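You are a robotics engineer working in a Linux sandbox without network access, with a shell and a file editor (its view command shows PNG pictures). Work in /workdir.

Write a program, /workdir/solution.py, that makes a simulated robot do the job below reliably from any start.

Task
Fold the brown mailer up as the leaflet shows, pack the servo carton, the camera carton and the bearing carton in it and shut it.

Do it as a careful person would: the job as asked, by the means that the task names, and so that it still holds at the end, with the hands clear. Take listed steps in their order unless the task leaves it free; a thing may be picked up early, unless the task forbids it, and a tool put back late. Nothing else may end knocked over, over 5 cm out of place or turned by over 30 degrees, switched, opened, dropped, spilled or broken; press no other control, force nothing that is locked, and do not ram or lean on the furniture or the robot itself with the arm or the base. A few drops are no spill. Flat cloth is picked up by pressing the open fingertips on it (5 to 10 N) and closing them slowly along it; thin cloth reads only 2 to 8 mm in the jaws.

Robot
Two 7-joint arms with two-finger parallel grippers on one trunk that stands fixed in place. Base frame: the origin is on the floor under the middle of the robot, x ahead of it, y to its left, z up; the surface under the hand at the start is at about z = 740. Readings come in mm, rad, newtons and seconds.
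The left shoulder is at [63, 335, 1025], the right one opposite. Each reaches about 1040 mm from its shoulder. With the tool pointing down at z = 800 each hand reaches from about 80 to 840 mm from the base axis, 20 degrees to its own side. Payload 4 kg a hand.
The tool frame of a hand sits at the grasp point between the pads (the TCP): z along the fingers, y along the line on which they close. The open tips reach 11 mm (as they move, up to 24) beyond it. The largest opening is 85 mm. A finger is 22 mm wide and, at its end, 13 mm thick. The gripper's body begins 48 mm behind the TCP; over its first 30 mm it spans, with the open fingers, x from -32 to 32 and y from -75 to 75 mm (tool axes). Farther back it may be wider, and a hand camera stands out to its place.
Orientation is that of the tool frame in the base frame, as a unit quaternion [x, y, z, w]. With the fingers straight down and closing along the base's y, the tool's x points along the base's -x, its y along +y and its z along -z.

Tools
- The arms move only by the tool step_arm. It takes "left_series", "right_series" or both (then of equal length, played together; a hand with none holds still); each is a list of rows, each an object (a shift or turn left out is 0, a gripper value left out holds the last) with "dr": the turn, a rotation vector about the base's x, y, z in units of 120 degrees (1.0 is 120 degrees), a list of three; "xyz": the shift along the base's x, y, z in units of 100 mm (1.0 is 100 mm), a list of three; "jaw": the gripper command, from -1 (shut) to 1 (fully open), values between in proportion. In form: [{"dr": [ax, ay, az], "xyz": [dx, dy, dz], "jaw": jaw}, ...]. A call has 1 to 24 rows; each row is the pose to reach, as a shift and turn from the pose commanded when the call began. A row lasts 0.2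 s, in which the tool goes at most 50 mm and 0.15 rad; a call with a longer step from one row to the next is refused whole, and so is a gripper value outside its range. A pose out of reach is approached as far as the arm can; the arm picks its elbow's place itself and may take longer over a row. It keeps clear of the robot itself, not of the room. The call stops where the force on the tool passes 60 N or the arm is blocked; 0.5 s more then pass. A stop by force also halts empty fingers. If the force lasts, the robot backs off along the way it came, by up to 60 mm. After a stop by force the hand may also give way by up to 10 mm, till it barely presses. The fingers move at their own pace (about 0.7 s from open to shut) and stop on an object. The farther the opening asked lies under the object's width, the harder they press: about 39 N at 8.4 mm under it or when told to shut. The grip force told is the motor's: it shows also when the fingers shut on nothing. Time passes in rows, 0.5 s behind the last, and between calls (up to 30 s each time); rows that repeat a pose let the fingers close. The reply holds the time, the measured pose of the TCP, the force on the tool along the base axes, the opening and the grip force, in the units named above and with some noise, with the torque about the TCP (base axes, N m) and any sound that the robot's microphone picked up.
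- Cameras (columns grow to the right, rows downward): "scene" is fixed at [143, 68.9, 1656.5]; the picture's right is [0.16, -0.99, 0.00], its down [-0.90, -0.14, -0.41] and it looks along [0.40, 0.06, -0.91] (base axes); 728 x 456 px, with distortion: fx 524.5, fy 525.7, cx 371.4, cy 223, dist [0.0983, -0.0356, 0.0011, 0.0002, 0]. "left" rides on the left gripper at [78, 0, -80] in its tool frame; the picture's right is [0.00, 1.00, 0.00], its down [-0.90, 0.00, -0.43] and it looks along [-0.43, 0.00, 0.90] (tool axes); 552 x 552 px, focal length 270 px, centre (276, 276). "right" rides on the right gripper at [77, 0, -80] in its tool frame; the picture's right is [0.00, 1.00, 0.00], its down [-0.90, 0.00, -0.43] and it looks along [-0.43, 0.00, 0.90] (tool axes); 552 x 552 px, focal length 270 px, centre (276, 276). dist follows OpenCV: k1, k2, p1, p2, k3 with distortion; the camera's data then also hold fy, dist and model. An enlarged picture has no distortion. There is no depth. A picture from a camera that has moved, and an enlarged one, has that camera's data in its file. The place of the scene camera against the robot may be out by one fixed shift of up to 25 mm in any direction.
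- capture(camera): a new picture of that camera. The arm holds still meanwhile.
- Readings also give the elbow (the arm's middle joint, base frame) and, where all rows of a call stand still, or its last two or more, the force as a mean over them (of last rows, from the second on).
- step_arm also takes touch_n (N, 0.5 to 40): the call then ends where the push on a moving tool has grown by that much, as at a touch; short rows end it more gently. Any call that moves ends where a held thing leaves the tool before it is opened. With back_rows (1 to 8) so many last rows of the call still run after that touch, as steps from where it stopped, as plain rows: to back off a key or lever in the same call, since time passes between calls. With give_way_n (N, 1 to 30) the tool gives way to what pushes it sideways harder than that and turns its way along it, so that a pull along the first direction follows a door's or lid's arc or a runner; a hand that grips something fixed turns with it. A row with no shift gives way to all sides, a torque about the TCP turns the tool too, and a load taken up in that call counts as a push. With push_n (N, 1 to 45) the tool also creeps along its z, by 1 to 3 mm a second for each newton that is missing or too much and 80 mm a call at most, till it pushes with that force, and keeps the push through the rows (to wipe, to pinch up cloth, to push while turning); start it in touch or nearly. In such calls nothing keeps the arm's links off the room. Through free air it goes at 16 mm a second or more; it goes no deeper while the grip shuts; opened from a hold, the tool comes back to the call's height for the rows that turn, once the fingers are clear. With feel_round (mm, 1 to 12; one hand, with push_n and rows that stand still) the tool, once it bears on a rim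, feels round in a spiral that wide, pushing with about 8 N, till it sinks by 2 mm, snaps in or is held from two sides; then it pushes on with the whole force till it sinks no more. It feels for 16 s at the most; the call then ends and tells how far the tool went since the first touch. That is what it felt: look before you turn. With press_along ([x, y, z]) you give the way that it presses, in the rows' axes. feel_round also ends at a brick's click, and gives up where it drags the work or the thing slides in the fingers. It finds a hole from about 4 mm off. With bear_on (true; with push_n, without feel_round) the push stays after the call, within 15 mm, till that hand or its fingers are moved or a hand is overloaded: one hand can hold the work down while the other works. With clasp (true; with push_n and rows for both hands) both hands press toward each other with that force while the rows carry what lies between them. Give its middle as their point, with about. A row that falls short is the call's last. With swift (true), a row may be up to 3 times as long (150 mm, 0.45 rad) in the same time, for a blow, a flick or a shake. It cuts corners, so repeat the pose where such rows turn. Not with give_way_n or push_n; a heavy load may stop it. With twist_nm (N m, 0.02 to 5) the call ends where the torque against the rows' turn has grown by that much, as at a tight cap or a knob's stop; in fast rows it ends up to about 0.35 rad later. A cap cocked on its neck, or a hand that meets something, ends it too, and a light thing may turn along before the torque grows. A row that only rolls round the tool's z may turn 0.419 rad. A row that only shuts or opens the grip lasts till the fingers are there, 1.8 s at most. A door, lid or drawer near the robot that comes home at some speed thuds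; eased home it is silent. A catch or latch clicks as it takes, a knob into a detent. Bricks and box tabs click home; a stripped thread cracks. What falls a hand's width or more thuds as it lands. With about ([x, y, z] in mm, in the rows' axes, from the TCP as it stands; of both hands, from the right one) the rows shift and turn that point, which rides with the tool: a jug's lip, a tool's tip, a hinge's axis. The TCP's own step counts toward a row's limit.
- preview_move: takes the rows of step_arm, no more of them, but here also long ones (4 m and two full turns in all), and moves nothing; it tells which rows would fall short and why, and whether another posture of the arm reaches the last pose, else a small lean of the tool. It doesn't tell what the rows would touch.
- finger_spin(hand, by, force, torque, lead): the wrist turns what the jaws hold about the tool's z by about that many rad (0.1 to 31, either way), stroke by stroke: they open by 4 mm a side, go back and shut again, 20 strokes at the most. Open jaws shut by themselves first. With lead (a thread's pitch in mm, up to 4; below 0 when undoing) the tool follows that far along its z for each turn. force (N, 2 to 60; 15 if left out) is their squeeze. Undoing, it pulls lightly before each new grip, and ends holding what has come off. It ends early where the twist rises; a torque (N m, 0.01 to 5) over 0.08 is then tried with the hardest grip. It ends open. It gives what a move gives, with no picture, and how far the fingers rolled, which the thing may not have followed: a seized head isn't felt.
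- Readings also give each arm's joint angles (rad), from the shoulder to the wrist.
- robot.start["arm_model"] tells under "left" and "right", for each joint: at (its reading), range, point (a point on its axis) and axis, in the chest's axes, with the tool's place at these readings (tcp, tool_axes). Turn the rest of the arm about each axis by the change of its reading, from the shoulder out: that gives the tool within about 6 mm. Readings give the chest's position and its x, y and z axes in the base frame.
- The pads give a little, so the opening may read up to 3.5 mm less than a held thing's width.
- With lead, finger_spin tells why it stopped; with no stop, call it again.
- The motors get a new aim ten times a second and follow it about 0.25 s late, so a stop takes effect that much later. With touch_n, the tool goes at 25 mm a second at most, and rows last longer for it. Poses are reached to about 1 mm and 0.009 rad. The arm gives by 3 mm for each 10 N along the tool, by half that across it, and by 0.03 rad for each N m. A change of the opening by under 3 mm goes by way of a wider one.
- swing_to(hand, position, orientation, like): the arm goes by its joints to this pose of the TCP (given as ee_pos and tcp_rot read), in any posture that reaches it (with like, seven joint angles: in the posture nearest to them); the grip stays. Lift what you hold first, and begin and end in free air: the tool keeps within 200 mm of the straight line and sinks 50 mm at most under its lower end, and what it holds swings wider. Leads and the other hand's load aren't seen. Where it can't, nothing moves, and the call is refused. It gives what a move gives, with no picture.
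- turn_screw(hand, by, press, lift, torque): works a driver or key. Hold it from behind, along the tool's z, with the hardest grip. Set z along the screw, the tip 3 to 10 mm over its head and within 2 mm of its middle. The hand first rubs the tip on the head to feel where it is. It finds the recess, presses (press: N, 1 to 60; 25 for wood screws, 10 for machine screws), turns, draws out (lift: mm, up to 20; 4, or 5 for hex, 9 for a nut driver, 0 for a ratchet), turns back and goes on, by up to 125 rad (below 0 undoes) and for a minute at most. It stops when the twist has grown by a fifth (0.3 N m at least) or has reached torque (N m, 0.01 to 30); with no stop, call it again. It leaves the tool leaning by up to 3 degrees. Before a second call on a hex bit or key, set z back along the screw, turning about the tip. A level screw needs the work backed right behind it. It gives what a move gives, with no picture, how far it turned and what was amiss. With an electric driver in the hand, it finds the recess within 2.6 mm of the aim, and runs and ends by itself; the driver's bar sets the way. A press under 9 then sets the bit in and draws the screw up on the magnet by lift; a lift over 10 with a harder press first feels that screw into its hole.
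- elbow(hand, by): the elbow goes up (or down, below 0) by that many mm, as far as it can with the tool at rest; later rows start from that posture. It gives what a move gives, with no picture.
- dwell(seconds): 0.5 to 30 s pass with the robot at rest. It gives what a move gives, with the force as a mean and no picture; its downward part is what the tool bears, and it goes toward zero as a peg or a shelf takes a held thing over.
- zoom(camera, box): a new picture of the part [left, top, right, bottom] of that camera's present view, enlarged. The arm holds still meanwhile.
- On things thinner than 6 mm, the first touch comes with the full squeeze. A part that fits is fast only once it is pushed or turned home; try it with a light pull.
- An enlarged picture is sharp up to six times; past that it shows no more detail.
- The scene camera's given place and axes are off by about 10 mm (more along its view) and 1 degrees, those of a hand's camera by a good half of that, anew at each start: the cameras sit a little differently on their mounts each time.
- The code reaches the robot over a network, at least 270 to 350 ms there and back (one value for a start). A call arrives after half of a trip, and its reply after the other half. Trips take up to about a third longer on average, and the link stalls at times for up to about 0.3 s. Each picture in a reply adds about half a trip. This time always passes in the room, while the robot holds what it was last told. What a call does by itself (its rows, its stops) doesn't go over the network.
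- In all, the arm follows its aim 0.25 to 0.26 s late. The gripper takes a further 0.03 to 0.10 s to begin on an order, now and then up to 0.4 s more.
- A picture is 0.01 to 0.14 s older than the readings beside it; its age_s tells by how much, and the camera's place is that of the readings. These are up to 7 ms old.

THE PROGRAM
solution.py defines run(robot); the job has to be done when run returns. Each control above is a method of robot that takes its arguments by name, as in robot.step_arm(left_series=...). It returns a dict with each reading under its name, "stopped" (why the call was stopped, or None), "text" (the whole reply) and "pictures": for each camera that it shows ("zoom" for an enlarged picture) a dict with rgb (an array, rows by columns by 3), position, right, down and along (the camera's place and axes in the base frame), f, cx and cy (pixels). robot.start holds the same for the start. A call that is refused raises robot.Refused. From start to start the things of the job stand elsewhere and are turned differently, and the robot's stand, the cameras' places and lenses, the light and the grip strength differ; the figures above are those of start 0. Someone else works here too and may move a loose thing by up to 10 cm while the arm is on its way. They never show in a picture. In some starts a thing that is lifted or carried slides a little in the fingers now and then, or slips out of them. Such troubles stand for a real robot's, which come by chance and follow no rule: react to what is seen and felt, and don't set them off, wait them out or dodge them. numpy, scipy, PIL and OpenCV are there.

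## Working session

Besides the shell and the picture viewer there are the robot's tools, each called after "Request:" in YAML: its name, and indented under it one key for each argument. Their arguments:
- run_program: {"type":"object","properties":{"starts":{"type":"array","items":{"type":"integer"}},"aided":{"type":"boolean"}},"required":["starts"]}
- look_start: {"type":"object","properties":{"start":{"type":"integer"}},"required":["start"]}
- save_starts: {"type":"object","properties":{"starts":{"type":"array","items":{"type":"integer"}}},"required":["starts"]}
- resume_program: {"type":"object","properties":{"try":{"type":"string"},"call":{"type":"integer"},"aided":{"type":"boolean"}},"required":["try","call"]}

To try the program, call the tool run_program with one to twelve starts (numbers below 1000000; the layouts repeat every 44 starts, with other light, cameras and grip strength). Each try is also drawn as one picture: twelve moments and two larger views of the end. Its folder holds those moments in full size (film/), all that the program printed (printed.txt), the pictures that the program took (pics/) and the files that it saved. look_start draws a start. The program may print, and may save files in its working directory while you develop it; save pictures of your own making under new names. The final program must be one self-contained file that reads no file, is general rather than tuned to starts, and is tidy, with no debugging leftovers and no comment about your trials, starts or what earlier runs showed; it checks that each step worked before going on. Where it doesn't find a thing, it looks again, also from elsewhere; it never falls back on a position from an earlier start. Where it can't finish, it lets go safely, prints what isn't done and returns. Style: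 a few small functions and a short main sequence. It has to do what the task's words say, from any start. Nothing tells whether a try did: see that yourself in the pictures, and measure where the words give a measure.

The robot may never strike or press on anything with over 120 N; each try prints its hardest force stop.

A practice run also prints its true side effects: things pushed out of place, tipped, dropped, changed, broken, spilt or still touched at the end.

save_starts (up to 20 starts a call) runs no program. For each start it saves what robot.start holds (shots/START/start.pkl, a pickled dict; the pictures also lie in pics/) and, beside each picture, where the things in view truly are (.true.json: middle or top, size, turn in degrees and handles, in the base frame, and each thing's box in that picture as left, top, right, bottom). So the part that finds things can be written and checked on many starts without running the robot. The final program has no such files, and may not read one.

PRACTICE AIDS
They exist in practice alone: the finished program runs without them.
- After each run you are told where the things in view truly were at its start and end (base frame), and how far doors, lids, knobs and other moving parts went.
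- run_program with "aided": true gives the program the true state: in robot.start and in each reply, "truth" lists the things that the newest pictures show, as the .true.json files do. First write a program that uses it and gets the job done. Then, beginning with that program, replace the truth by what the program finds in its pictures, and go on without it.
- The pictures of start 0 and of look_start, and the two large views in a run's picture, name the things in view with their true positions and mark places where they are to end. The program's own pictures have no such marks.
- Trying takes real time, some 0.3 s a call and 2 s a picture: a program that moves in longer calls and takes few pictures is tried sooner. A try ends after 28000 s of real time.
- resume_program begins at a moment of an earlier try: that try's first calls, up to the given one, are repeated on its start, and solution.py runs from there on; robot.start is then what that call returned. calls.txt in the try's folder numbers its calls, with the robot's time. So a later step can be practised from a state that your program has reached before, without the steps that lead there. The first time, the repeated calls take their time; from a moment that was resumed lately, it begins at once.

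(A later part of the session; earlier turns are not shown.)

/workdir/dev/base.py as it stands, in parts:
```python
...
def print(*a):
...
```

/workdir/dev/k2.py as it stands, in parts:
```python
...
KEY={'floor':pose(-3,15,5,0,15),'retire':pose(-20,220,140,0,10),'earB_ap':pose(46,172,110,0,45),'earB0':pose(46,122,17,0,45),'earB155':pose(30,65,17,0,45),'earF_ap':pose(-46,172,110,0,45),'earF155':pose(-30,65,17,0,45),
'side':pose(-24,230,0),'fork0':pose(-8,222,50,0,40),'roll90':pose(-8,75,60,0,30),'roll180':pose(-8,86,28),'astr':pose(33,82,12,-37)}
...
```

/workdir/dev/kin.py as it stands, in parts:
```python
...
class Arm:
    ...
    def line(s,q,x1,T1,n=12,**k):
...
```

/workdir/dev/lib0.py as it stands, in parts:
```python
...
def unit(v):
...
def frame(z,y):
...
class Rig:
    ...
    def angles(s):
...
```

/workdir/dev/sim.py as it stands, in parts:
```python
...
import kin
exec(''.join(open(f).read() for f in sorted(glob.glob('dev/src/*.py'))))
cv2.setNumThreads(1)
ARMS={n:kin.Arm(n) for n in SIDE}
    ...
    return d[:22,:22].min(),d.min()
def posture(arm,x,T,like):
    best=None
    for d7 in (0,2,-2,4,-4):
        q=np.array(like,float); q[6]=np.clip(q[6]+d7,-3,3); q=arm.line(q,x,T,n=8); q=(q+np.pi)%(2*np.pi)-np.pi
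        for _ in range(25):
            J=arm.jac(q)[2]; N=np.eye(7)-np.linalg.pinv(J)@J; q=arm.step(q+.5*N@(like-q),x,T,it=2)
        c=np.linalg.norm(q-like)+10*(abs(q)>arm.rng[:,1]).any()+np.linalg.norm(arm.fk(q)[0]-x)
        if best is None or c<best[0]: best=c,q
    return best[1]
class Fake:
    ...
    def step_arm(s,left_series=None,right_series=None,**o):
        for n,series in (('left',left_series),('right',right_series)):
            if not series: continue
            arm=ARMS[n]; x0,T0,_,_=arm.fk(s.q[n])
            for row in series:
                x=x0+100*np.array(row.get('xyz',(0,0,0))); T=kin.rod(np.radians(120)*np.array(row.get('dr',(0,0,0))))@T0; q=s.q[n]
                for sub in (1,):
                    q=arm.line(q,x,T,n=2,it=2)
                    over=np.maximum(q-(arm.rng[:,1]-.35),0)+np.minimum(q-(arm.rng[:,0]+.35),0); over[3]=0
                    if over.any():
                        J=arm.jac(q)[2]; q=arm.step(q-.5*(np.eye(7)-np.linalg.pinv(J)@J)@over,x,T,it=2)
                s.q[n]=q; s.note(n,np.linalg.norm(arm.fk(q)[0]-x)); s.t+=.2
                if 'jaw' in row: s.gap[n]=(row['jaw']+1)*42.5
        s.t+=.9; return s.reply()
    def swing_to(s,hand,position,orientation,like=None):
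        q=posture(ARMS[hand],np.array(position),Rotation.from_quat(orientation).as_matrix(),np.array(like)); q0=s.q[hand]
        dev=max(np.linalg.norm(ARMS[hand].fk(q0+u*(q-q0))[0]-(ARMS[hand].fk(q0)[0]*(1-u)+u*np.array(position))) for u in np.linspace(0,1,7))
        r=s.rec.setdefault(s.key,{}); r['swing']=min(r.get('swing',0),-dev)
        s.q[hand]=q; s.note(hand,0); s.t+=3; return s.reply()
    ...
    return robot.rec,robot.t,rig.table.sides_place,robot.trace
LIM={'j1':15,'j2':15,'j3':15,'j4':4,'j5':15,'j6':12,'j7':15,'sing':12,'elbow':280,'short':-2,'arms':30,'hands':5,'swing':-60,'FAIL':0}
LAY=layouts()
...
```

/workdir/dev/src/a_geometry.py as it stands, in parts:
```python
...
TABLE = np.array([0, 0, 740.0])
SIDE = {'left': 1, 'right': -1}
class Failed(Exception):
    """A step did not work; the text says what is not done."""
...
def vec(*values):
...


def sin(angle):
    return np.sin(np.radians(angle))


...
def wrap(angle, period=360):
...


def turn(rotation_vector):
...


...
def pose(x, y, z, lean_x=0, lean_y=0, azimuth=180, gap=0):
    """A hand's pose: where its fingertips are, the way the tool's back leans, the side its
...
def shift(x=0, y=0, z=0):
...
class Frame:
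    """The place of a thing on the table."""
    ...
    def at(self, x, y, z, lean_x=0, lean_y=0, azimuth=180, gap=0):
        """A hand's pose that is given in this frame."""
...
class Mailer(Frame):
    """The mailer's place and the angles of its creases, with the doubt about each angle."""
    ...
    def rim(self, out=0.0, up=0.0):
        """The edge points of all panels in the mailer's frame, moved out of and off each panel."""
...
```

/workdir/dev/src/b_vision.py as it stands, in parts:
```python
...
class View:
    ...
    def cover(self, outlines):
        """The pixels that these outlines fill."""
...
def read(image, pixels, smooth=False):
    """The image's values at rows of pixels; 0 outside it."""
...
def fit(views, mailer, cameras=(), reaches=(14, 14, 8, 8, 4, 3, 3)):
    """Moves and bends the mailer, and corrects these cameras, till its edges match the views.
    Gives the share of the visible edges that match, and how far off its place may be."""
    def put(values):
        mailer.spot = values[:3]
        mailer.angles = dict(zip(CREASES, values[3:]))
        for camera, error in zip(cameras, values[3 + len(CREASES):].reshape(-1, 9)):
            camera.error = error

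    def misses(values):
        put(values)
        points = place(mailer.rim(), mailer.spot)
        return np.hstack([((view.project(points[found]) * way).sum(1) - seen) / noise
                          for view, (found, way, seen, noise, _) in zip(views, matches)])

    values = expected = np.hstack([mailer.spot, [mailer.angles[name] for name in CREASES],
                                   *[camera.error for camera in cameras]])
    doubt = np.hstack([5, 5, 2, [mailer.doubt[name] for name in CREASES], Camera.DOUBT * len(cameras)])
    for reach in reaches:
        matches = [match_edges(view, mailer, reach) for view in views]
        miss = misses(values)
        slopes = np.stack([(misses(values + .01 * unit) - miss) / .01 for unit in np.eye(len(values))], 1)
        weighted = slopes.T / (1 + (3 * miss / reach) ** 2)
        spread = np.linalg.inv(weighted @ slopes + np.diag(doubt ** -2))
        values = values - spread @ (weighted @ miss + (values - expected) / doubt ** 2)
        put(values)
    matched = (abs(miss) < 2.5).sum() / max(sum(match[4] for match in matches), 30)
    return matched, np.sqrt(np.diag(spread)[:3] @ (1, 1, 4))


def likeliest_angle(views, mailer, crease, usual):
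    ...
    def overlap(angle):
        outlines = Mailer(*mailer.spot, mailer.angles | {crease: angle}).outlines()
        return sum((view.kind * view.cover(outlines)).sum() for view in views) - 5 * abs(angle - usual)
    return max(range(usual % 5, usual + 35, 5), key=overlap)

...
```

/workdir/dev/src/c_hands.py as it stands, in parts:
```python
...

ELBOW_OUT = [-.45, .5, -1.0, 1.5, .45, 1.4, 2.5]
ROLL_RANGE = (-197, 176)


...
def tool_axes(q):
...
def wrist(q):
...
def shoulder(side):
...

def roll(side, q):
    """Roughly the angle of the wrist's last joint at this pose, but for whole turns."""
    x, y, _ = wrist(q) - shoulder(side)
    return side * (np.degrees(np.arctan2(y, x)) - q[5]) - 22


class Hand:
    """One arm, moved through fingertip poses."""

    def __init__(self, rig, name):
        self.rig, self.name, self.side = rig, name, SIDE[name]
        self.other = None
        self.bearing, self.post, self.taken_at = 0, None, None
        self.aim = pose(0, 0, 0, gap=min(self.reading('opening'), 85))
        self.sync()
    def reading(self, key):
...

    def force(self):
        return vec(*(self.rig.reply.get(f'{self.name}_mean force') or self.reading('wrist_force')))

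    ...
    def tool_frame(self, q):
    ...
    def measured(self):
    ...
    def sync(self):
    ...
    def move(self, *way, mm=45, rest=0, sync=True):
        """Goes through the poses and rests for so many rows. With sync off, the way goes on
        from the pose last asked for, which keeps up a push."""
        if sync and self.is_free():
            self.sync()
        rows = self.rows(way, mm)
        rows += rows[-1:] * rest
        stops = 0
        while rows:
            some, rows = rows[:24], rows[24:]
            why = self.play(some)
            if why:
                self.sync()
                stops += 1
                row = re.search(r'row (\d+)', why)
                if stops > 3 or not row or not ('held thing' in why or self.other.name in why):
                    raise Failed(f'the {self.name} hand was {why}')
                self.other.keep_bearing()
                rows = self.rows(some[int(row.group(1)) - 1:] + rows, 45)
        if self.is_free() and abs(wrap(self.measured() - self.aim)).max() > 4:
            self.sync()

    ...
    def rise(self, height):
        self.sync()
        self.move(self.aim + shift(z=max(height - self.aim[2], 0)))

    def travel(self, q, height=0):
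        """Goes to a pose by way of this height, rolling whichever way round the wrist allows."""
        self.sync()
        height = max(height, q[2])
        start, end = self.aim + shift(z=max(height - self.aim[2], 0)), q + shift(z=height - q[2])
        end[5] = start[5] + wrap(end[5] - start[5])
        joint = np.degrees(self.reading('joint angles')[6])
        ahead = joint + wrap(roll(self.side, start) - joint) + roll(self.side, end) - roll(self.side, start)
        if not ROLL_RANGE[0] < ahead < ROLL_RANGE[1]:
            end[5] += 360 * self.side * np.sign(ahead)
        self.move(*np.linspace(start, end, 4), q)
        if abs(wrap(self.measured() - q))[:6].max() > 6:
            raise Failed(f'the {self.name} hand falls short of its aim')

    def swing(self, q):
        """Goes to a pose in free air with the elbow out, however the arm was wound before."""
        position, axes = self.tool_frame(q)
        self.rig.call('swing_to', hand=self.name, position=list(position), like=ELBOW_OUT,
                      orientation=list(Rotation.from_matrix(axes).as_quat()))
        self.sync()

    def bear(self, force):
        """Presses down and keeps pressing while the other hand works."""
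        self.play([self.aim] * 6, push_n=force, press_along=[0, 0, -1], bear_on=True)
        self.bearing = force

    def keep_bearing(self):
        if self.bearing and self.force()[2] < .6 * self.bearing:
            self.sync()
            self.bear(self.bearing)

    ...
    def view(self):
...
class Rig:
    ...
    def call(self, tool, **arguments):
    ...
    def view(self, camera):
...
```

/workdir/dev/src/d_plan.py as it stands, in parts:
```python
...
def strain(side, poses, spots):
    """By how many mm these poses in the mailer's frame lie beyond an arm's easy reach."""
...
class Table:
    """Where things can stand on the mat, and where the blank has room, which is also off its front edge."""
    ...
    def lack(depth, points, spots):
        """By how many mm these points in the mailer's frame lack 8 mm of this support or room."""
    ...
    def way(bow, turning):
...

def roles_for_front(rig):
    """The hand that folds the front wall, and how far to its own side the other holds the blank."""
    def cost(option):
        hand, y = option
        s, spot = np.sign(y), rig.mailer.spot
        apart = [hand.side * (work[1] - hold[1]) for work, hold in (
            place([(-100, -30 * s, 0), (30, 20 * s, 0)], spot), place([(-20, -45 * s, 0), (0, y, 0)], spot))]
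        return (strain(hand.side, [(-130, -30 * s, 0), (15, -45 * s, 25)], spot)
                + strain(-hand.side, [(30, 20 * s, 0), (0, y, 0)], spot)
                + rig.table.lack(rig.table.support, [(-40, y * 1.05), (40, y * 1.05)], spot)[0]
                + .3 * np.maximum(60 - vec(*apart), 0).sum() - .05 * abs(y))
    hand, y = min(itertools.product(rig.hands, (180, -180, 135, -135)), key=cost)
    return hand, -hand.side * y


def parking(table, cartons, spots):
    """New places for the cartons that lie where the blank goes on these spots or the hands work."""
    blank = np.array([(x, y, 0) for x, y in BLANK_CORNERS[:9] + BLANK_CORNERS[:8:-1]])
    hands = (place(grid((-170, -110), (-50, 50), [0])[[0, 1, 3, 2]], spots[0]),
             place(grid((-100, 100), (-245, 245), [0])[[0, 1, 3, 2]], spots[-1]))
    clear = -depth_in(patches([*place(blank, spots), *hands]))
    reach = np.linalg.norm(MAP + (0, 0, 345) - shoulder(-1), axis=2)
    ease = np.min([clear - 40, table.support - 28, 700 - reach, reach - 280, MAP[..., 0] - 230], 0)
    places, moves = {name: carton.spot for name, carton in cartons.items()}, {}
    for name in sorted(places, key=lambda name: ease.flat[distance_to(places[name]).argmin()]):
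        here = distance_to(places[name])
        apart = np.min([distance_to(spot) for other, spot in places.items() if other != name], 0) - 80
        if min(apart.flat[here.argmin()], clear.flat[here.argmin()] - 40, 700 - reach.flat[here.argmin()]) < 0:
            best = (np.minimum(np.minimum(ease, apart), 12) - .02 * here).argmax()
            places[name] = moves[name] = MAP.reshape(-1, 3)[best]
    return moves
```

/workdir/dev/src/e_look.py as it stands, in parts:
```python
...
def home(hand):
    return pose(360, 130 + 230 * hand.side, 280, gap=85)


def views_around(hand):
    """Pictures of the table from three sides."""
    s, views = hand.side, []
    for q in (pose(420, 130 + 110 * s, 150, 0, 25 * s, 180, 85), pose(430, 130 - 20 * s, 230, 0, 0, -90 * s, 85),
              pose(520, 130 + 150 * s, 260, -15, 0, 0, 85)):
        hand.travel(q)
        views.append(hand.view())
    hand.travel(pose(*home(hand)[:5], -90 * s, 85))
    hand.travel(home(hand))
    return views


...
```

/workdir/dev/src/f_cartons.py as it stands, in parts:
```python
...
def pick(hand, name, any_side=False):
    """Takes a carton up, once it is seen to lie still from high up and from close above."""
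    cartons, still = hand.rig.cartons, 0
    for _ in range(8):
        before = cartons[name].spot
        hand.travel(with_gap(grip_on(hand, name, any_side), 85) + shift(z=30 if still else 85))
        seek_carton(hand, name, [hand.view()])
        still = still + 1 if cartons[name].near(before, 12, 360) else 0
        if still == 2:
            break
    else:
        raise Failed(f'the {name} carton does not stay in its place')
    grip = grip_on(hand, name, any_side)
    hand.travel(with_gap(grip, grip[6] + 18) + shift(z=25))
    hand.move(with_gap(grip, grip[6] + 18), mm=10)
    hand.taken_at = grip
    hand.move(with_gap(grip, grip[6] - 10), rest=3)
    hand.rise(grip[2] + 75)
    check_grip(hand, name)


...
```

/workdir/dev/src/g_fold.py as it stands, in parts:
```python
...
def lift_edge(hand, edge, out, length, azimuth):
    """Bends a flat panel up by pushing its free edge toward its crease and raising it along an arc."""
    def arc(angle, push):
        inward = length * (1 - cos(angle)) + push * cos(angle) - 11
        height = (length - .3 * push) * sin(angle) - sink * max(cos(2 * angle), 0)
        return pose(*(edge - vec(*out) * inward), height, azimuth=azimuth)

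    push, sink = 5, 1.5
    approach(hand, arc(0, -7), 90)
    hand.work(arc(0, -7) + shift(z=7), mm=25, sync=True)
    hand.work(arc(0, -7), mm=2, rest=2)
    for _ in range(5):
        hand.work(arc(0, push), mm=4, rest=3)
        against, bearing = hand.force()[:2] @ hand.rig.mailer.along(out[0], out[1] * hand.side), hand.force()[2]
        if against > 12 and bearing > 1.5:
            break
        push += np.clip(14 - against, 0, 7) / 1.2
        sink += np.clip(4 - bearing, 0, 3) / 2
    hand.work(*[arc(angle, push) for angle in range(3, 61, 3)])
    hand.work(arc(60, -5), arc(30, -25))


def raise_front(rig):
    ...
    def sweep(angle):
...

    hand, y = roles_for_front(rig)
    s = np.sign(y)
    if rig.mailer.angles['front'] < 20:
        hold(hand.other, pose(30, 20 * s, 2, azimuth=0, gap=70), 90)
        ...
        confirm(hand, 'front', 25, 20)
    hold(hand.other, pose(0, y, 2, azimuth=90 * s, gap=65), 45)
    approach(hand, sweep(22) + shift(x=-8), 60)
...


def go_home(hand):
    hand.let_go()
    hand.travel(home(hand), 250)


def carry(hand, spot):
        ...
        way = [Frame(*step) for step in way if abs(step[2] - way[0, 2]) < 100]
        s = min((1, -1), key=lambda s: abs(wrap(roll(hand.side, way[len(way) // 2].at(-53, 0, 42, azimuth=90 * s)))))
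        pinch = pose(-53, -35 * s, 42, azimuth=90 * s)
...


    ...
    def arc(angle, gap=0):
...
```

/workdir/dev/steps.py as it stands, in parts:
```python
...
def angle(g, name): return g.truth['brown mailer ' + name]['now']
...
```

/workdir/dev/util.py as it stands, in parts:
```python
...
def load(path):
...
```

```bash
cd /workdir; cp -r dev/src dev/src_054; python3 - <<'E'
import re
def sub(f,a,b,n=1):
    p='dev/src/'+f; s=open(p).read(); assert s.count(a)>=1,(f,a); open(p,'w').write(s.replace(a,b) if n==0 else s.replace(a,b,n))
def cut(f,a,b,new):
    p='dev/src/'+f; s=open(p).read(); i=s.index(a); j=s.index(b,i); open(p,'w').write(s[:i]+new+s[j:])
sub('a_geometry.py','''def sin(angle):''','''def unit(vector):
    return vector / np.linalg.norm(vector)


def sin(angle):''')
sub('b_vision.py','''np.stack([(misses(values + .01 * unit) - miss) / .01 for unit in np.eye(len(values))], 1)''','''np.stack([(misses(values + nudge) - miss) / .01 for nudge in .01 * np.eye(len(values))], 1)''')
sub('c_hands.py','''ELBOW_OUT = [-.45, .5, -1.0, 1.5, .45, 1.4, 2.5]
ROLL_RANGE = (-197, 176)
''','''UPPER_ARM, FOREARM = 421, 314
''')
cut('c_hands.py','def roll(side, q):','class Hand:','''def arm_line(side, q, out=70):
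    """Shoulder, elbow, wrist and fingertips at this pose, with the elbow swung out by this angle."""
    reach = wrist(q) - shoulder(side)
    length, ahead = np.clip(np.linalg.norm(reach), 200, 730), unit(reach)
    along = (length ** 2 + UPPER_ARM ** 2 - FOREARM ** 2) / (2 * length)
    aside = turn(-side * out * ahead) @ unit(vec(0, 0, 1) - ahead[2] * ahead)
    elbow = shoulder(side) + along * ahead + np.sqrt(UPPER_ARM ** 2 - along ** 2) * aside
    return np.array([shoulder(side), elbow, wrist(q), q[:3]])


def posture(side, q):
    """The joint angles at this pose, with the elbow out so far that the wrist can roll both ways."""
    def joints(out):
        links = np.array([(0, 0, 1), *map(unit, np.diff(arm_line(side, q, out), axis=0))])
        hinges = [vec(0, 1, 0), *np.cross(links[:-1], links[1:]), -tool_axes(q)[:, 1]]
        twists = [side * np.arctan2(np.cross(b, a) @ link, a @ b) for a, b, link in zip(hinges, hinges[1:], links)]
        return np.degrees(np.insert(twists, (1, 2, 3), np.arccos((links[:-1] * links[1:]).sum(1))))
    return min(map(joints, (70, 80, 90, 55, 40)), key=lambda angles: max(abs(angles[6]), 165))


''')
cut('c_hands.py','    def travel(self','    def bear(self','''    def travel(self, q, height=0):
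        """Goes to a pose by way of this height; first sets the arm's posture if that is far off."""
        self.rise(max(height, q[2]))
        start, end = self.aim.copy(), q + shift(z=max(height - q[2], 0))
        joints, here, there = np.degrees(self.reading('joint angles')), posture(self.side, start), posture(self.side, end)
        if abs(there[6] - joints[6]) > 110:
            start[5] += self.side * (here[6] - there[6])
            self.swing(start)
        elif abs(here - joints).max() > 25:
            self.swing(start)
        self.move(end, q)
        if abs(wrap(self.measured() - q))[:6].max() > 6:
            raise Failed(f'the {self.name} hand falls short of its aim')

    def swing(self, q):
        """Goes to a pose in free air and to its usual posture, however the arm was wound before."""
        position, axes = self.tool_frame(q)
        self.rig.call('swing_to', hand=self.name, position=list(position), like=list(np.radians(posture(self.side, q))),
                      orientation=list(Rotation.from_matrix(axes).as_quat()))
        self.sync()

''')
sub('c_hands.py','''        self.move(self.aim + shift(z=max(height - self.aim[2], 0)))
''','''        if self.aim[2] < height - 3:
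            self.move(self.aim + shift(z=height - self.aim[2]))
''')
sub('c_hands.py','''                self.other.keep_bearing()
                rows = self.rows(some[int(row.group(1)) - 1:] + rows, 45)
''','''                rows = self.rows(some[int(row.group(1)) - 1:] + rows, 45)
            self.other.keep_bearing(renew=bool(why))
''')
sub('c_hands.py','''    def keep_bearing(self):
        if self.bearing and self.force()[2] < .6 * self.bearing:''','''    def keep_bearing(self, renew=False):
        if self.bearing and (renew or self.force()[2] < .6 * self.bearing):''')
sub('e_look.py','''    hand.travel(pose(*home(hand)[:5], -90 * s, 85))
''','')
sub('g_fold.py','''abs(wrap(roll(hand.side, way[len(way) // 2].at(-53, 0, 42, azimuth=90 * s))))''','''abs(posture(hand.side, way[len(way) // 2].at(-53, 0, 42, azimuth=90 * s))[6])''')
cut('d_plan.py','def roles_for_front','def parking','''def crowding(hand, work, hold):
    """By how many mm the arms come too near each other at these poses in the mailer's frame."""
    lines = [arm_line(side, hand.rig.mailer.at(*q)) for side, q in ((hand.side, work), (-hand.side, hold))]
    ones, others = (np.linspace(line[:-1], line[1:], 12).reshape(-1, 3) for line in lines)
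    return max(140 - np.linalg.norm(ones[:, None] - others, axis=2).min(), 0)


def roles_for_front(rig):
    """The hand that folds the front wall, and how far to its own side the other holds the blank."""
    def cost(option):
        hand, y = option
        s, spot = np.sign(y), rig.mailer.spot
        lifting = [((x, -30 * s, z), (30, 20 * s, 0)) for x, z in ((-130, 0), (-130, 90), (-70, 50))]
        sweeping = [((x, -45 * s, z), (0, y, 0)) for x, z in ((-120, 20), (-50, 50), (-20, 25))]
        return (max(strain(hand.side, [work], spot) + strain(-hand.side, [hold], spot) + crowding(hand, work, hold)
                    for work, hold in lifting + sweeping)
                + rig.table.lack(rig.table.support, [(-40, y * 1.05), (40, y * 1.05)], spot)[0] - .05 * abs(y))
    hand, y = min(itertools.product(rig.hands, (180, -180, 150, -150)), key=cost)
    return hand, -hand.side * y


''')
sub('b_vision.py','''        return sum((view.kind * view.cover(outlines)).sum() for view in views) - 5 * abs(angle - usual)
''','''        return sum((core * view.cover(outlines)).sum() for view, core in zip(views, cores)) - 5 * abs(angle - usual)

    square = np.ones((7, 7), np.uint8)
    cores = [cv2.erode(view.kind, square).clip(0, 1) + cv2.dilate(view.kind, square).clip(-1, 0) for view in views]
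''')
s=open('dev/sim.py').read()
s=s.replace('def posture(arm,x,T,like):','def solve(arm,x,T,like):').replace('q=posture(ARMS','q=solve(ARMS').replace('for d7 in (0,2,-2,4,-4):','for d7 in (0,):').replace('for _ in range(25):','for _ in range(8):')
s=s.replace("q=arm.line(q,x,T,n=2,it=2)","q=arm.line(q,x,T,n=1,it=2)")
s=s.replace("r['swing']=min(r.get('swing',0),-dev)","r['swing']=min(r.get('swing',0),-dev); r['like']=min(r.get('like',0),-np.degrees(abs(q-like).max())); s.trace.append((s.key,hand,'SWING',round(dev),np.degrees(q0).round(),np.degrees(q).round(),np.round(position)))").replace("'swing':-60","'swing':-25,'like':-10")
open('dev/sim.py','w').write(s)
E
time python3 dev/sim.py 0:99 0 1 4 5 10 11 14 25 29 35 39 43
```

```text
0 survey | Lj6(12) -10@0 -10@1 -10@4 | Lj7(12) -124@0 -124@1 -124@4 | Rj6(12) -21@0 -21@1 -21@4 | Rj7(12) -117@0 -117@1 -117@4 | arms(12) -117@0 -117@1 -117@4 | hands(12) -117@0 -117@1 -117@4 | like(12) -246@0 -246@1 -246@4 | swing(12) -327@0 -327@1 -327@4
1 make_room | Relbow(1) 275@43 | Rj6(12) -21@0 -21@1 -21@4 | Rj7(9) -45@43 -31@0 -29@29 | Rsing(1) 7@43 | arms(12) -37@0 -35@25 -34@1 | hands(12) -37@0 -35@25 -34@1 | like(12) -330@5 -329@43 -213@0 | swing(4) -190@43 -111@29 -87@0
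2 raise_front | Lelbow(1) 279@29 | Lj3(6) -27@11 -22@39 -8@4 | Lj4(3) -3@25 -1@10 1@0 | Lj5(1) -5@14 | Lj6(9) -67@14 -63@5 -54@4 | Lj7(5) -87@43 -50@10 -36@25 | Lsing(1) -184@14 | Relbow(2) 109@11 154@0 | Rj2(1) 11@11 | Rj3(3) -12@11 -10@0 -5@25 | Rj4(1) 0@14 | Rj6(12) -119@0 -114@11 -63@25 | Rj7(9) -75@4 -73@14 -64@5 | Rshort(1) -12@14 | arms(12) -121@11 -117@39 -116@35 | hands(12) -121@11 -117@39 -116@35 | like(12) -315@39 -284@14 -248@29 | swing(12) -558@14 -475@39 -367@29
3 make_room | Rj6(12) -21@0 -21@1 -21@4 | arms(6) -32@29 -24@1 -18@35 | hands(5) -32@29 -24@1 -18@35 | like(12) -85@0 -85@1 -85@4 | swing(7) -119@29 -118@43 -101@10
4 move_to | Lj6(11) 0@0 0@1 0@4 | Relbow(9) 64@1 72@25 85@11 | Rj2(9) 4@1 5@25 8@10 | Rj3(9) -22@4 -22@25 -20@39 | Rj6(11) -122@29 -121@14 -117@5 | Rj7(10) -94@0 -85@35 -57@4 | arms(11) -113@0 -109@10 -97@4 | hands(11) -113@0 -109@10 -97@4 | like(11) -306@1 -306@11 -111@0 | swing(9) -556@14 -433@11 -348@1
5 raise_back | Lj3(5) -28@25 -27@4 -19@1 | Lj4(4) 1@43 2@0 2@29 | Lj6(12) -66@1 -60@14 -58@4 | Lj7(12) -6@35 -2@1 -1@39 | Lsing(1) 11@29 | Rj6(12) -32@1 -21@43 -2@4 | Rj7(12) -69@43 -67@0 -64@5 | Rsing(1) -149@1 | arms(12) -123@11 -121@29 -119@4 | hands(12) -123@11 -121@29 -119@4 | like(12) -278@29 -274@5 -274@43 | swing(12) -577@1 -321@25 -312@4
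6 move_to | Lj6(12) 0@0 0@1 0@4 | Relbow(4) 95@35 102@11 104@29 | Rj2(4) 9@35 10@11 10@29 | Rj3(4) -35@11 -34@35 -32@29 | Rj5(3) 6@11 6@29 9@35 | Rj6(12) -107@43 -56@29 -54@35 | Rj7(8) -102@0 -102@5 -102@10 | arms(12) -107@14 -106@0 -106@5 | hands(12) -107@14 -106@0 -106@5 | like(12) -306@43 -111@0 -111@1 | swing(12) -533@1 -463@43 -374@11
7 fold_ear | Lj6(12) 0@0 0@1 0@4 | Relbow(4) 176@35 188@11 188@29 | Rj3(4) -12@11 -12@35 -11@29 | Rj5(3) 8@11 8@29 11@35 | Rj6(12) -103@43 -39@35 -33@11 | Rj7(12) -103@0 -103@5 -103@10 | arms(12) -117@4 -117@25 -115@39 | hands(12) -117@4 -117@25 -115@39 | like(12) -111@0 -111@1 -111@4 | swing(4) -512@11 -512@29 -482@35
8 fold_ear | Rj7(9) -1@0 -1@5 -1@10 | like(12) -66@4 -66@11 -66@25
9 fold_ear | Lj7(12) -6@1 -6@35 -2@4 | Rj7(12) -8@0 -8@5 -8@10 | like(12) -258@0 -258@5 -258@10 | swing(4) -91@0 -91@5 -91@10
10 fold_ear | like(12) -61@0 -61@5 -61@10 | swing(5) -126@0 -126@5 -126@10
11 square_wall | Rj7(10) 4@0 4@5 4@10 | like(12) -62@1 -62@35 -60@4
12 raise_side | Rj6(2) 12@1 12@35 | Rj7(12) -12@1 -12@35 -10@4 | like(12) -208@0 -208@5 -208@10 | swing(12) -105@1 -105@35 -87@4
13 raise_side | Lelbow(12) 164@1 164@35 265@4 | Lj3(2) 5@1 5@35 | Lj6(7) -51@1 -51@35 4@4 | Lj7(12) -29@4 -29@11 -29@25 | Rj7(12) -8@0 -8@5 -8@10 | arms(12) -116@1 -116@35 -113@4 | hands(12) -116@1 -116@35 -113@4 | like(12) -137@0 -137@5 -137@10 | swing(12) -175@0 -175@5 -175@10
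14 lock_side | Lj4(10) 2@0 2@4 2@5 | Lshort(5) -2@0 -2@5 -2@10 | Rj7(10) -1@0 -1@5 -1@10 | arms(12) -112@1 -112@35 -105@4 | hands(12) -112@1 -112@35 -105@4 | like(12) -110@1 -110@4 -110@11
15 lock_side | Relbow(5) 263@0 263@5 263@10 | Rj7(12) -11@0 -11@5 -11@10 | arms(12) -102@39 -100@4 -100@11 | hands(12) -102@39 -100@4 -100@11 | like(12) -258@0 -258@5 -258@10 | swing(5) -102@0 -102@5 -102@10
16 pack | Relbow(1) 271@14 | Rj7(12) -29@0 -29@5 -29@10 | arms(12) -112@4 -112@11 -112@25 | hands(7) -112@4 -112@11 -112@25 | like(12) -274@5 -259@14 -207@29 | swing(6) -146@29 -85@43 -82@5
17 pack | Rj7(12) -42@29 -21@0 -21@5 | arms(12) -16@1 -16@35 -12@4 | hands(7) -16@1 -16@35 -12@4 | like(12) -274@43 -252@29 -164@39 | swing(3) -164@29 -155@39 -73@43
18 pack | Relbow(1) 270@39 | Rj6(1) 6@39 | Rj7(12) -57@1 -33@39 -19@0 | arms(12) -14@1 -12@35 -9@4 | hands(7) -14@1 -12@35 -9@4 | like(12) -204@39 -147@1 -98@4 | swing(2) -108@39 -84@1
19 fold_tuck | Lelbow(7) 172@4 172@11 172@25 | Lj3(7) -7@4 -7@11 -7@25 | Lj5(5) -13@0 -13@5 -13@10 | Lj6(12) -88@1 -88@35 -85@4 | Lj7(6) -43@39 -40@0 -40@5 | Lsing(5) -80@0 -80@5 -80@10 | arms(12) -97@1 -97@35 -62@4 | hands(12) -97@1 -97@35 -62@4 | like(12) -241@0 -241@5 -241@10 | swing(12) -414@0 -414@5 -414@10
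20 fold_wing | Lelbow(12) 131@1 131@35 146@4 | Lj6(12) -62@0 -62@5 -62@10 | Lj7(7) -25@1 -25@35 -25@39 | Lsing(5) -179@0 -179@5 -179@10 | like(12) -254@0 -254@5 -254@10 | swing(12) -648@0 -648@5 -648@10
21 fold_wing | Lelbow(7) 88@4 88@11 88@25 | Lj2(7) 8@1 8@4 8@11 | Lj3(7) 10@1 10@35 13@4 | Lj6(12) -66@1 -66@35 -64@39 | Rj6(7) -1@1 -1@35 7@4 | Rj7(12) -41@0 -41@5 -41@10 | Rsing(12) -118@1 -118@35 -110@4 | arms(12) -28@1 -28@35 -16@4 | hands(12) -28@1 -28@35 -16@4 | like(12) -235@0 -235@5 -235@10 | swing(12) -423@1 -423@35 -419@0
22 shut | Lelbow(12) 156@39 157@1 157@4 | Lj3(12) -25@1 -25@35 -22@4 | Lj6(12) -66@0 -66@5 -66@10 | Lsing(5) -183@0 -183@5 -183@10 | Rj6(12) 4@1 4@35 6@4 | Rj7(12) -78@0 -78@5 -78@10 | Rsing(12) -89@39 -88@1 -88@4 | arms(12) -114@0 -114@5 -114@10 | hands(10) -114@0 -114@5 -114@10 | like(12) -247@0 -247@5 -247@10 | swing(12) -654@0 -654@5 -654@10
23 go_home | Lelbow(12) 193@0 193@5 193@10 | Lj3(12) -25@1 -25@35 -24@4 | Lj6(12) -70@0 -70@5 -70@10 | Lsing(5) -187@0 -187@5 -187@10 | arms(7) -35@1 -35@35 -34@4 | hands(7) -35@1 -35@35 -34@4 | like(12) -110@39 -109@4 -109@11 | swing(12) -648@0 -648@5 -648@10
24 go_home | Rj6(12) 9@0 9@5 9@10 | Rj7(12) 10@0 10@5 10@10 | arms(12) -38@1 -38@35 -35@4 | hands(7) -38@1 -38@35 -35@4 | like(12) -83@1 -83@35 -79@4
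time 1656.0
real	0m54.191s
user	1m46.598s
sys	0m0.211s
```

```bash
cd /workdir; cat > dev/k3.py <<'E'
from k2 import *
for name in SIDE:
  s=SIDE[name]
  for k in ('floor','retire','earB0','astr'):
    p=Frame(465,145,12).at(*(KEY[k]*vec(1,s,1,1,s,s,1))); a=posture(s,p)
    x,T,P,_=ARMS[name].fk(np.radians(a)); print(name,k,a.round(),(x-TABLE+T[:,2]*24-p[:3]).round(),np.degrees(Rotation.from_matrix(T@tool_axes(p).T).as_rotvec()).round())
E
cd dev; python3 k3.py
```

```text
left floor [-31.  71.  80. 117. -79.  58. -85.] [-371.  617.  -12.] [26. 16. 37.]
left retire [ -67.   57.   99.  119.  -52.   72. -117.] [-570.  246.  -10.] [  9.  22. 109.]
left earB0 [ -66.   79.   72.  113.  -47.   37. -149.] [-762.  335.  -12.] [41. 93. 82.]
left astr [ -13.   76.   75.  141. -116.   99.  -39.] [-90. 387. -12.] [-0.  0.  2.]
right floor [  10.   76.   75.   79.  -68.   64. -108.] [ 142. -760.  -12.] [-30.  -5.  -3.]
right retire [ -15.   62.   87.   91.  -57.   78. -118.] [-190. -712.  -11.] [-20.   5. -54.]
right earB0 [ -18.   81.   72.   86.  -39.   42. -151.] [-316. -954.  -12.] [-89.  29. -47.]
right astr [  14.   77.   74.  107. -117.   85.  -66.] [ 144. -548.  -12.] [ 0. -0.  5.]
```

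```bash
cd /workdir; python3 - <<'E'
p='dev/src/c_hands.py'; s=open(p).read()
s=s.replace("""        twists = [side * np.arctan2(np.cross(b, a) @ link, a @ b) for a, b, link in zip(hinges, hinges[1:], links)]
        return np.degrees(np.insert(twists, (1, 2, 3), np.arccos((links[:-1] * links[1:]).sum(1))))""","""        twists = [np.arctan2(np.cross(a, b) @ link, a @ b) for a, b, link in zip(hinges, hinges[1:], links)]
        bends = np.arccos((links[:-1] * links[1:]).sum(1))
        return np.degrees(np.insert(twists * vec(-side, side, side, side), (1, 2, 3), bends))""")
open(p,'w').write(s)
E
cd dev; python3 k3.py; python3 sim.py 0:99 0 1 4 5 10 11 14 25 29 35 39 43
```

```text
left floor [-31.  71. -80. 117.  79.  58.  85.] [-9.  1. 12.] [-0. -0. -0.]
left retire [-67.  57. -99. 119.  52.  72. 117.] [-15.  -7.  11.] [-0. -0. -0.]
left earB0 [-66.  79. -72. 113.  47.  37. 149.] [-8. -4. 12.] [-0. -0. -0.]
left astr [-13.  76. -75. 141. 116.  99.  39.] [-6.  2. 12.] [-0. -0. -0.]
right floor [ 10.  76. -75.  79.  68.  64. 108.] [-2. -4. 12.] [-0.  0. -0.]
right retire [-15.  62. -87.  91.  57.  78. 118.] [-9. -4. 12.] [-0.  0. -0.]
right earB0 [-18.  81. -72.  86.  39.  42. 151.] [-4. -2. 12.] [ 0.  0. -0.]
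right astr [ 14.  77. -74. 107. 117.  85.  66.] [-1. -4. 12.] [-0.  0. -0.]
0 survey | swing(12) -203@10 -155@5 -148@4
1 make_room | Rj6(2) 11@5 11@25 | Rj7(1) 9@4
2 raise_front | Lj4(2) 0@25 1@10 | Lj6(3) 8@0 8@25 10@39 | Lj7(6) -6@25 -1@10 4@11 | Lshort(1) -3@10 | Lsing(1) 9@10 | Rj4(1) -101@14 | Rj6(4) -10@14 5@5 10@11 | Rj7(1) -17@14 | Rshort(1) -11@14 | arms(12) -27@14 -11@5 2@4 | hands(3) -27@14 -11@5 2@4
3 make_room | swing(1) -447@14
4 move_to | Lj6(1) 11@0 | arms(2) -26@14 -10@5 | hands(2) -26@14 -10@5 | swing(1) -34@25
5 raise_back | Lj4(1) 3@43 | Lj6(5) 8@10 8@14 9@0 | Relbow(2) 271@39 280@4 | Rj6(1) 11@29
6 move_to | Lj6(3) 11@10 11@14 12@0
7 fold_ear | Lelbow(12) 158@10 159@14 162@0
8 fold_ear | Lelbow(12) 157@10 157@14 158@0 | Lsing(1) 4@35
9 fold_ear | Lelbow(5) 231@0 231@5 231@10 | Relbow(12) 199@35 200@5 206@29
10 fold_ear | Relbow(7) 257@5 257@35 262@1
11 square_wall | Rj7(1) 13@35
12 raise_side | swing(8) -33@4 -33@11 -33@25
13 raise_side | 
14 lock_side | Lelbow(12) 146@1 236@0 236@5
15 lock_side | Relbow(11) 212@35 217@4 217@11
16 pack | 
17 pack | Rj7(1) 6@1
18 pack | Rj7(1) 15@35
19 fold_tuck | Rj7(5) 13@0 13@5 13@10
20 fold_wing | Lelbow(6) 210@0 210@5 210@10
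21 fold_wing | Lj7(7) 5@1 5@35 10@4
22 shut | 
23 go_home | 
24 go_home | 
time 1352.0
```

```bash
cd /workdir; python3 - <<'E'
p='dev/src/c_hands.py'; s=open(p).read()
i=s.index('    def travel(self'); j=s.index('    def swing(self')
s=s[:i]+'''    def travel(self, q, height=0):
        """Goes to a pose by way of this height, and there takes the posture that suits the pose."""
        self.rise(max(height, q[2]))
        end = q + shift(z=max(height - q[2], 0))
        joints = posture(self.side, end)
        if abs(joints - self.joints())[6] > 110:
            self.swing(self.aim + pose(0, 0, 0, azimuth=self.side * (posture(self.side, self.aim) - joints)[6]))
        self.move(end)
        if abs(wrap(self.measured() - end))[:6].max() > 6:
            raise Failed(f'the {self.name} hand falls short of its aim')
        if abs(joints - self.joints()).max() > 15:
            self.swing(end)
        if height > q[2]:
            self.move(q)

'''+s[j:]
s=s.replace('''    def force(self):''','''    def joints(self):
        return np.degrees(self.reading('joint angles'))

    def force(self):''')
open(p,'w').write(s)
E
cat > dev/k4.py <<'E'
from sim import *
class H:
    def __init__(s,n,r): s.name=n; s.side=SIDE[n]; s.rig=r
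class Rg: pass
for n,L in enumerate(LAY):
    r=Rg(); r.mailer=Mailer(*L['spot']); r.table=Table(*L['mat']); r.hands=H('left',r),H('right',r); h,y=roles_for_front(r); y=-h.side*y; s=np.sign(y); spot=r.mailer.spot
    P=[((x, -30 * s, z), (30, 20 * s, 0)) for x, z in ((-130, 0), (-130, 90), (-70, 50))]+[((x, -45 * s, z), (0, y, 0)) for x, z in ((-120, 20), (-50, 50), (-20, 25))]
    c=np.array([(strain(h.side,[w],spot),strain(-h.side,[o],spot),crowding(h,w,o)) for w,o in P]).round().astype(int)
    if c.max()>5: print(n,spot.round(),h.name,y,'work',c[:,0],'hold',c[:,1],'crowd',c[:,2])
E
cd dev; python3 k4.py
```

```text
0 [418. 211.  16.] left -180 work [0 0 0 0 0 0] hold [0 0 0 0 0 0] crowd [ 0  0 28  0  0  0]
1 [359.  39.  30.] right 150 work [0 0 0 0 0 0] hold [0 0 0 0 0 0] crowd [ 0  0 28  0  0  0]
2 [412. 165. -18.] left -180 work [2 0 0 0 0 0] hold [0 0 0 0 0 0] crowd [ 0  0 28  0  0  0]
3 [445. 121. -10.] right 180 work [0 0 0 0 0 0] hold [0 0 0 0 0 0] crowd [ 0  0 28  0  0  0]
4 [340. 229. -31.] right 180 work [0 0 0 0 0 0] hold [0 0 0 0 0 0] crowd [ 8  8 28  0  0  0]
5 [409. 285. -17.] right 180 work [0 0 0 0 0 0] hold [0 0 0 0 0 0] crowd [ 0  0 28  0  0  0]
6 [478. 222.  -1.] right 180 work [0 0 0 0 0 0] hold [0 0 0 0 0 0] crowd [ 0  0 28  0  0  0]
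7 [386. 178.  28.] left -180 work [0 0 0 0 0 0] hold [0 0 0 0 0 0] crowd [26  0 28  0  0  0]
8 [326. 199. -23.] right 180 work [0 0 0 0 0 0] hold [0 0 0 0 0 0] crowd [ 2  0 28  0  0  0]
9 [347. 171. -36.] right 180 work [0 0 0 0 0 0] hold [0 0 0 0 0 0] crowd [19  0 28  0  0  0]
10 [308. 171.   3.] right 180 work [0 0 0 0 0 0] hold [ 0  0  0 19 19 19] crowd [ 0  0 28  0  0  0]
11 [ 428.   90. -177.] right -180 work [0 0 0 0 0 0] hold [0 0 0 0 0 0] crowd [ 0  0 28  0  0  0]
12 [394.  93.  -1.] left -180 work [0 0 0 0 0 0] hold [0 0 0 0 0 0] crowd [ 0  0 28  0  0  0]
13 [374. 103.  -6.] right 180 work [0 0 0 0 0 0] hold [0 0 0 0 0 0] crowd [ 0  0 28  0  0  0]
14 [421. 298. -20.] right 180 work [0 2 0 0 0 0] hold [0 0 0 0 0 0] crowd [ 0  0 30  0  0  0]
15 [545. 144.  65.] right 180 work [0 0 0 0 0 0] hold [0 0 0 0 0 0] crowd [ 0  0 28  0  0  0]
16 [410.  82. -14.] left -180 work [0 0 0 0 0 0] hold [0 0 0 0 0 0] crowd [ 0  0 28  0  0  0]
17 [466. 259.   6.] right 180 work [0 0 0 0 0 0] hold [0 0 0 0 0 0] crowd [ 0  0 28  0  0  0]
18 [475. 155.  -1.] right 180 work [0 0 0 0 0 0] hold [0 0 0 0 0 0] crowd [ 0  0 28  0  0  0]
19 [352.  88. -10.] left -180 work [2 0 0 0 0 0] hold [0 0 0 0 0 0] crowd [ 0  0 28  0  0  0]
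20 [356. 101.  34.] right 150 work [0 0 0 0 0 0] hold [ 0  0  0 21 21 21] crowd [ 0  0 28  0  0  0]
21 [455. 130.  -1.] right 180 work [0 0 0 0 0 0] hold [0 0 0 0 0 0] crowd [ 0  0 28  0  0  0]
22 [537. 194. -49.] left -180 work [0 0 0 0 0 0] hold [0 0 0 0 0 0] crowd [ 0  0 28  0  0  0]
23 [439.  59.   4.] left -180 work [0 0 0 0 0 0] hold [0 0 0 0 0 0] crowd [ 0  0 28  0  0  0]
24 [454. 174.  61.] right -180 work [0 0 0 0 0 0] hold [0 0 0 0 0 0] crowd [ 0  0 28  0  0  0]
25 [304. 109.   5.] right 180 work [0 0 0 0 0 0] hold [ 0  0  0 27 27 27] crowd [ 0  0 28  0  0  0]
26 [369. 124.  -3.] left -180 work [9 0 0 6 0 0] hold [0 0 0 0 0 0] crowd [ 0  0 28  0  0  0]
27 [357. 193. -19.] right 180 work [0 0 0 0 0 0] hold [0 0 0 0 0 0] crowd [ 0  0 28  0  0  0]
28 [341. 150.   8.] right 180 work [0 0 0 0 0 0] hold [0 0 0 5 5 5] crowd [ 0  0 28  0  0  0]
29 [537. 153. -78.] left -150 work [0 0 0 0 0 0] hold [0 0 0 0 0 0] crowd [ 0  0 28  0  0  0]
30 [389. 196. -12.] right 180 work [0 0 0 0 0 0] hold [0 0 0 0 0 0] crowd [ 0  0 28  0  0  0]
31 [413.  12. -16.] left -180 work [0 0 0 0 0 0] hold [0 0 0 0 0 0] crowd [ 0  0 28  0  0  0]
32 [448. 184.   1.] right 180 work [0 0 0 0 0 0] hold [0 0 0 0 0 0] crowd [ 0  0 28  0  0  0]
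33 [380. 165.  37.] right -180 work [0 0 0 0 0 0] hold [0 0 0 0 0 0] crowd [ 0  0 28  0  0 14]
34 [436.  96. -26.] right 180 work [0 0 0 0 0 0] hold [0 0 0 0 0 0] crowd [ 0  0 28  0  0  0]
35 [511.  98.  45.] right 180 work [0 0 0 0 0 0] hold [0 0 0 0 0 0] crowd [ 0  0 28  0  0  0]
36 [417.  78.  10.] left -180 work [0 0 0 0 0 0] hold [0 0 0 0 0 0] crowd [ 0  0 28  0  0  0]
37 [304. 190. -16.] right 180 work [5 5 0 0 0 0] hold [0 0 0 0 0 0] crowd [ 1  0 28  0  0  0]
38 [448.  67.  16.] left -180 work [0 0 0 0 0 0] hold [0 0 0 0 0 0] crowd [ 0  0 28  0  0  0]
39 [410. 141. -63.] left -150 work [0 0 0 0 0 0] hold [0 0 0 0 0 0] crowd [ 0  0 28  0  0  0]
40 [419.  82.  19.] left -180 work [0 0 0 0 0 0] hold [0 0 0 0 0 0] crowd [ 0  0 28  0  0  0]
41 [519. 130.  13.] right 180 work [0 0 0 0 0 0] hold [0 0 0 0 0 0] crowd [ 0  0 28  0  0  0]
42 [403. 188. -59.] left -150 work [0 0 0 0 0 0] hold [0 0 0 0 0 0] crowd [ 0  0 28  0  0  0]
43 [436. 196.  13.] right 180 work [0 0 0 0 0 0] hold [0 0 0 0 0 0] crowd [ 0  0 28  0  0  0]
```

```bash
cd /workdir; cat > dev/ed.py <<'E'
def sub(f,a,b,n=1):
    p='/workdir/dev/src/'+f; s=open(p).read(); assert s.count(a)>=1,(f,a); open(p,'w').write(s.replace(a,b) if n==0 else s.replace(a,b,n))
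def cut(f,a,b,new):
    p='/workdir/dev/src/'+f; s=open(p).read(); i=s.index(a); j=s.index(b,i) if b else len(s); open(p,'w').write(s[:i]+new+s[j:])
E
cd dev; python3 - <<'E'
from ed import *
cut('d_plan.py','def roles_for_front','def parking','''def roles_for_front(rig):
    """The hand that folds the front wall, and the pose in which the other holds the blank meanwhile."""
    def post(y, lean):
        return pose(0, y, 2 + 11 * sin(lean), 0, lean * np.sign(y), 90 * np.sign(y), 65)

    def cost(option):
        hand, y, lean = option
        s, spot = np.sign(y), rig.mailer.spot
        lifting = [(pose(x, -30 * s, z), pose(30, 20 * s, 0)) for x, z in ((-130, 0), (-130, 90), (-70, 50))]
        sweeping = [(pose(x, -45 * s, z), post(y, lean)) for x, z in ((-120, 20), (-50, 50), (-20, 25))]
        return (sum(strain(hand.side, [work], spot) + strain(-hand.side, [hold], spot) + crowding(hand, work, hold)
                    for work, hold in lifting + sweeping)
                + 3 * rig.table.lack(rig.table.support, [(-40, y * 1.05), (40, y * 1.05)], spot)[0]
                - .1 * abs(y) + .1 * lean)

    hand, y, lean = min(itertools.product(rig.hands, (180, -180, 150, -150), (0, 20)), key=cost)
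    return hand, post(-hand.side * y, lean)


''')
sub('d_plan.py','arm_line(side, hand.rig.mailer.at(*q))','arm_line(side, hand.rig.mailer.at(*q))')
sub('g_fold.py','''    hand, y = roles_for_front(rig)
    s = np.sign(y)
''','''    hand, post = roles_for_front(rig)
    s = np.sign(post[1])
''')
sub('g_fold.py','hold(hand.other, pose(0, y, 2, azimuth=90 * s, gap=65), 45)','hold(hand.other, post, 45)')
sub('g_fold.py','''    hand.travel(home(hand), 250)''','''    hand.travel(home(hand), max(hand.rig.mailer.rim()[:, 2].max() + 30, 110))''')
sub('c_hands.py','self.rise(max(height, q[2]))','self.rise(height or q[2])')
sub('e_look.py','pose(360, 130 + 230 * hand.side, 280, gap=85)','pose(370, 185 + 285 * hand.side, 280, gap=85)')
sub('g_fold.py','''        hand.work(arc(0, push), mm=4, rest=3)
''','''        hand.work(arc(0, push), mm=4, rest=3)
''')
E
python3 sim.py 0:99 0 1 4 5 10 11 14 25 29 35 39 43
```

```text
0 survey | swing(12) -211@10 -151@5 -142@4
1 make_room | Rj7(1) 9@4
2 raise_front | Lj4(1) 2@25 | Lj6(1) 8@0 | Lj7(4) 6@11 9@25 9@43 | arms(12) 2@4 5@14 9@0 | hands(1) 2@4
3 make_room | 
4 move_to | Lj6(1) 9@0
5 raise_back | Lj4(1) 4@43
6 move_to | 
7 fold_ear | Lelbow(5) 237@10 238@5 238@14 | Lj7(5) 13@39 15@4 15@11
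8 fold_ear | Lelbow(5) 234@10 235@5 235@14 | Lsing(2) 3@1 3@35
9 fold_ear | Relbow(8) 249@39 250@4 250@25 | Rj7(2) 13@1 13@35
10 fold_ear | 
11 square_wall | Rj7(2) 14@1 14@35
12 raise_side | 
13 raise_side | 
14 lock_side | Lj7(5) 7@4 7@11 7@25 | Lshort(7) -12@1 -12@35 -5@4 | swing(7) -50@4 -50@11 -50@25
15 lock_side | 
16 pack | 
17 pack | Rj7(1) 6@1
18 pack | Rj7(1) 11@35
19 fold_tuck | Rj7(5) 12@0 12@5 12@10
20 fold_wing | 
21 fold_wing | Lj7(7) 5@1 5@35 9@4
22 shut | 
23 go_home | 
24 go_home | 
time 1378.0
```

```bash
cd /workdir; cat > dev/tr.py <<'E'
import pickle,sys,numpy as np
S=pickle.load(open('/workdir/dev/sim.pk','rb')); n,k,hand,every=int(sys.argv[1]),sys.argv[2],sys.argv[3],int(sys.argv[4])
T=[t for t in S[n][3] if t[0].split()[0]==k and t[1][0]==hand]
for i,t in enumerate(T):
    if i%every==0 or isinstance(t[2],str): print(i,*t[2:])
E
python3 dev/tr.py 1 14 l 12; echo; python3 dev/tr.py 4 14 l 1000; echo; python3 dev/tr.py 1 8 l 6; echo;  python3 dev/tr.py 1 21 l 4
```

```text
0 [-60  57 -98 118  54  73 111] 216
5 SWING 9 [ -77.   82. -104.  117.   52.   67.  129.] [-80.  65. -88. 117.  33.  52. 150.] [408. 336. 908.]
12 [-69  68 -74 124  45  34 143] 192
24 [-57  61 -74 124  43  26 132] 124
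36 [-52  61 -68 125  46  20 130] 102
48 [-37  51 -58 123  46  20 120] 76
60 [-20  45 -49 118  46  31 110] 54
72 [ -9  44 -44 112  46  42 105] 44
84 [ 29  42 -12 137 122  43  10] 41
96 [ 29  45 -13 137 124  44   8] 42
108 [ 29  46 -13 136 125  46   6] 43
120 [ 29  47 -13 136 126  46   5] 43
132 [-14  26 -41 110  19  50 132] 94
136 SWING 48 [-46.  22. -49. 119.  10.  44. 160.] [-59.  58. -97. 119.  55.  71. 110.] [399. 320. 904.]

0 [-66  58 -98 116  53  73 118] 216
5 SWING 7 [ -81.   82. -103.  113.   48.   70.  137.] [-84.  65. -87. 113.  31.  57. 157.] [408. 376. 908.]
136 SWING 50 [-50.  22. -46. 118.   8.  46. 168.] [-66.  58. -97. 117.  54.  72. 118.] [399. 360. 904.]

0 [-71  70 -80 116  36  41 150] 208
6 [-69  68 -60 137  52  14 143] 187
12 [-61  69 -58 132  53  11 140] 150
18 [-56  69 -58 129  51  11 138] 127
24 [-51  68 -57 128  51   8 136] 102
30 [-52  69 -58 127  51  10 136] 105

0 SWING 2 [-61.  49. -89. 119.  48.  62. 119.] [ -59.   58.  -97.  119.   55.   71. -152.] [399. 320. 904.]
4 [ -67   62  -99  121   54   67 -155] 404
8 SWING 9 [ -45.   56.  -84.  121.   59.   51. -170.] [ -41.   42.  -67.  122.   40.   36. -151.] [417. 210. 862.]
12 [ -35   44  -61  121   44   32 -154] 284
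16 [ -34   45  -59  122   45   30 -155] 286
20 [ -34   45  -59  122   45   30 -155] 286
24 [ -34   45  -59  122   45   30 -155] 286
28 [ -34   45  -59  122   45   30 -155] 286
32 [ -34   45  -59  122   45   30 -155] 328
36 [ -34   45  -59  122   45   30 -155] 312
40 [ -34   45  -59  122   45   30 -155] 312
44 [ -34   45  -59  122   45   30 -155] 267
48 [ -34   45  -59  122   45   30 -155] 211
52 [ -34   45  -59  122   45   30 -155] 211
56 [ -34   45  -59  122   45   30 -155] 180
60 [ -34   45  -59  122   45   30 -155] 291
64 [ -34   45  -59  122   45   30 -155] 291
68 [ -34   45  -59  122   45   30 -155] 293
72 [ -34   45  -59  122   45   30 -155] 286
76 [ -34   45  -59  122   45   30 -155] 286
```

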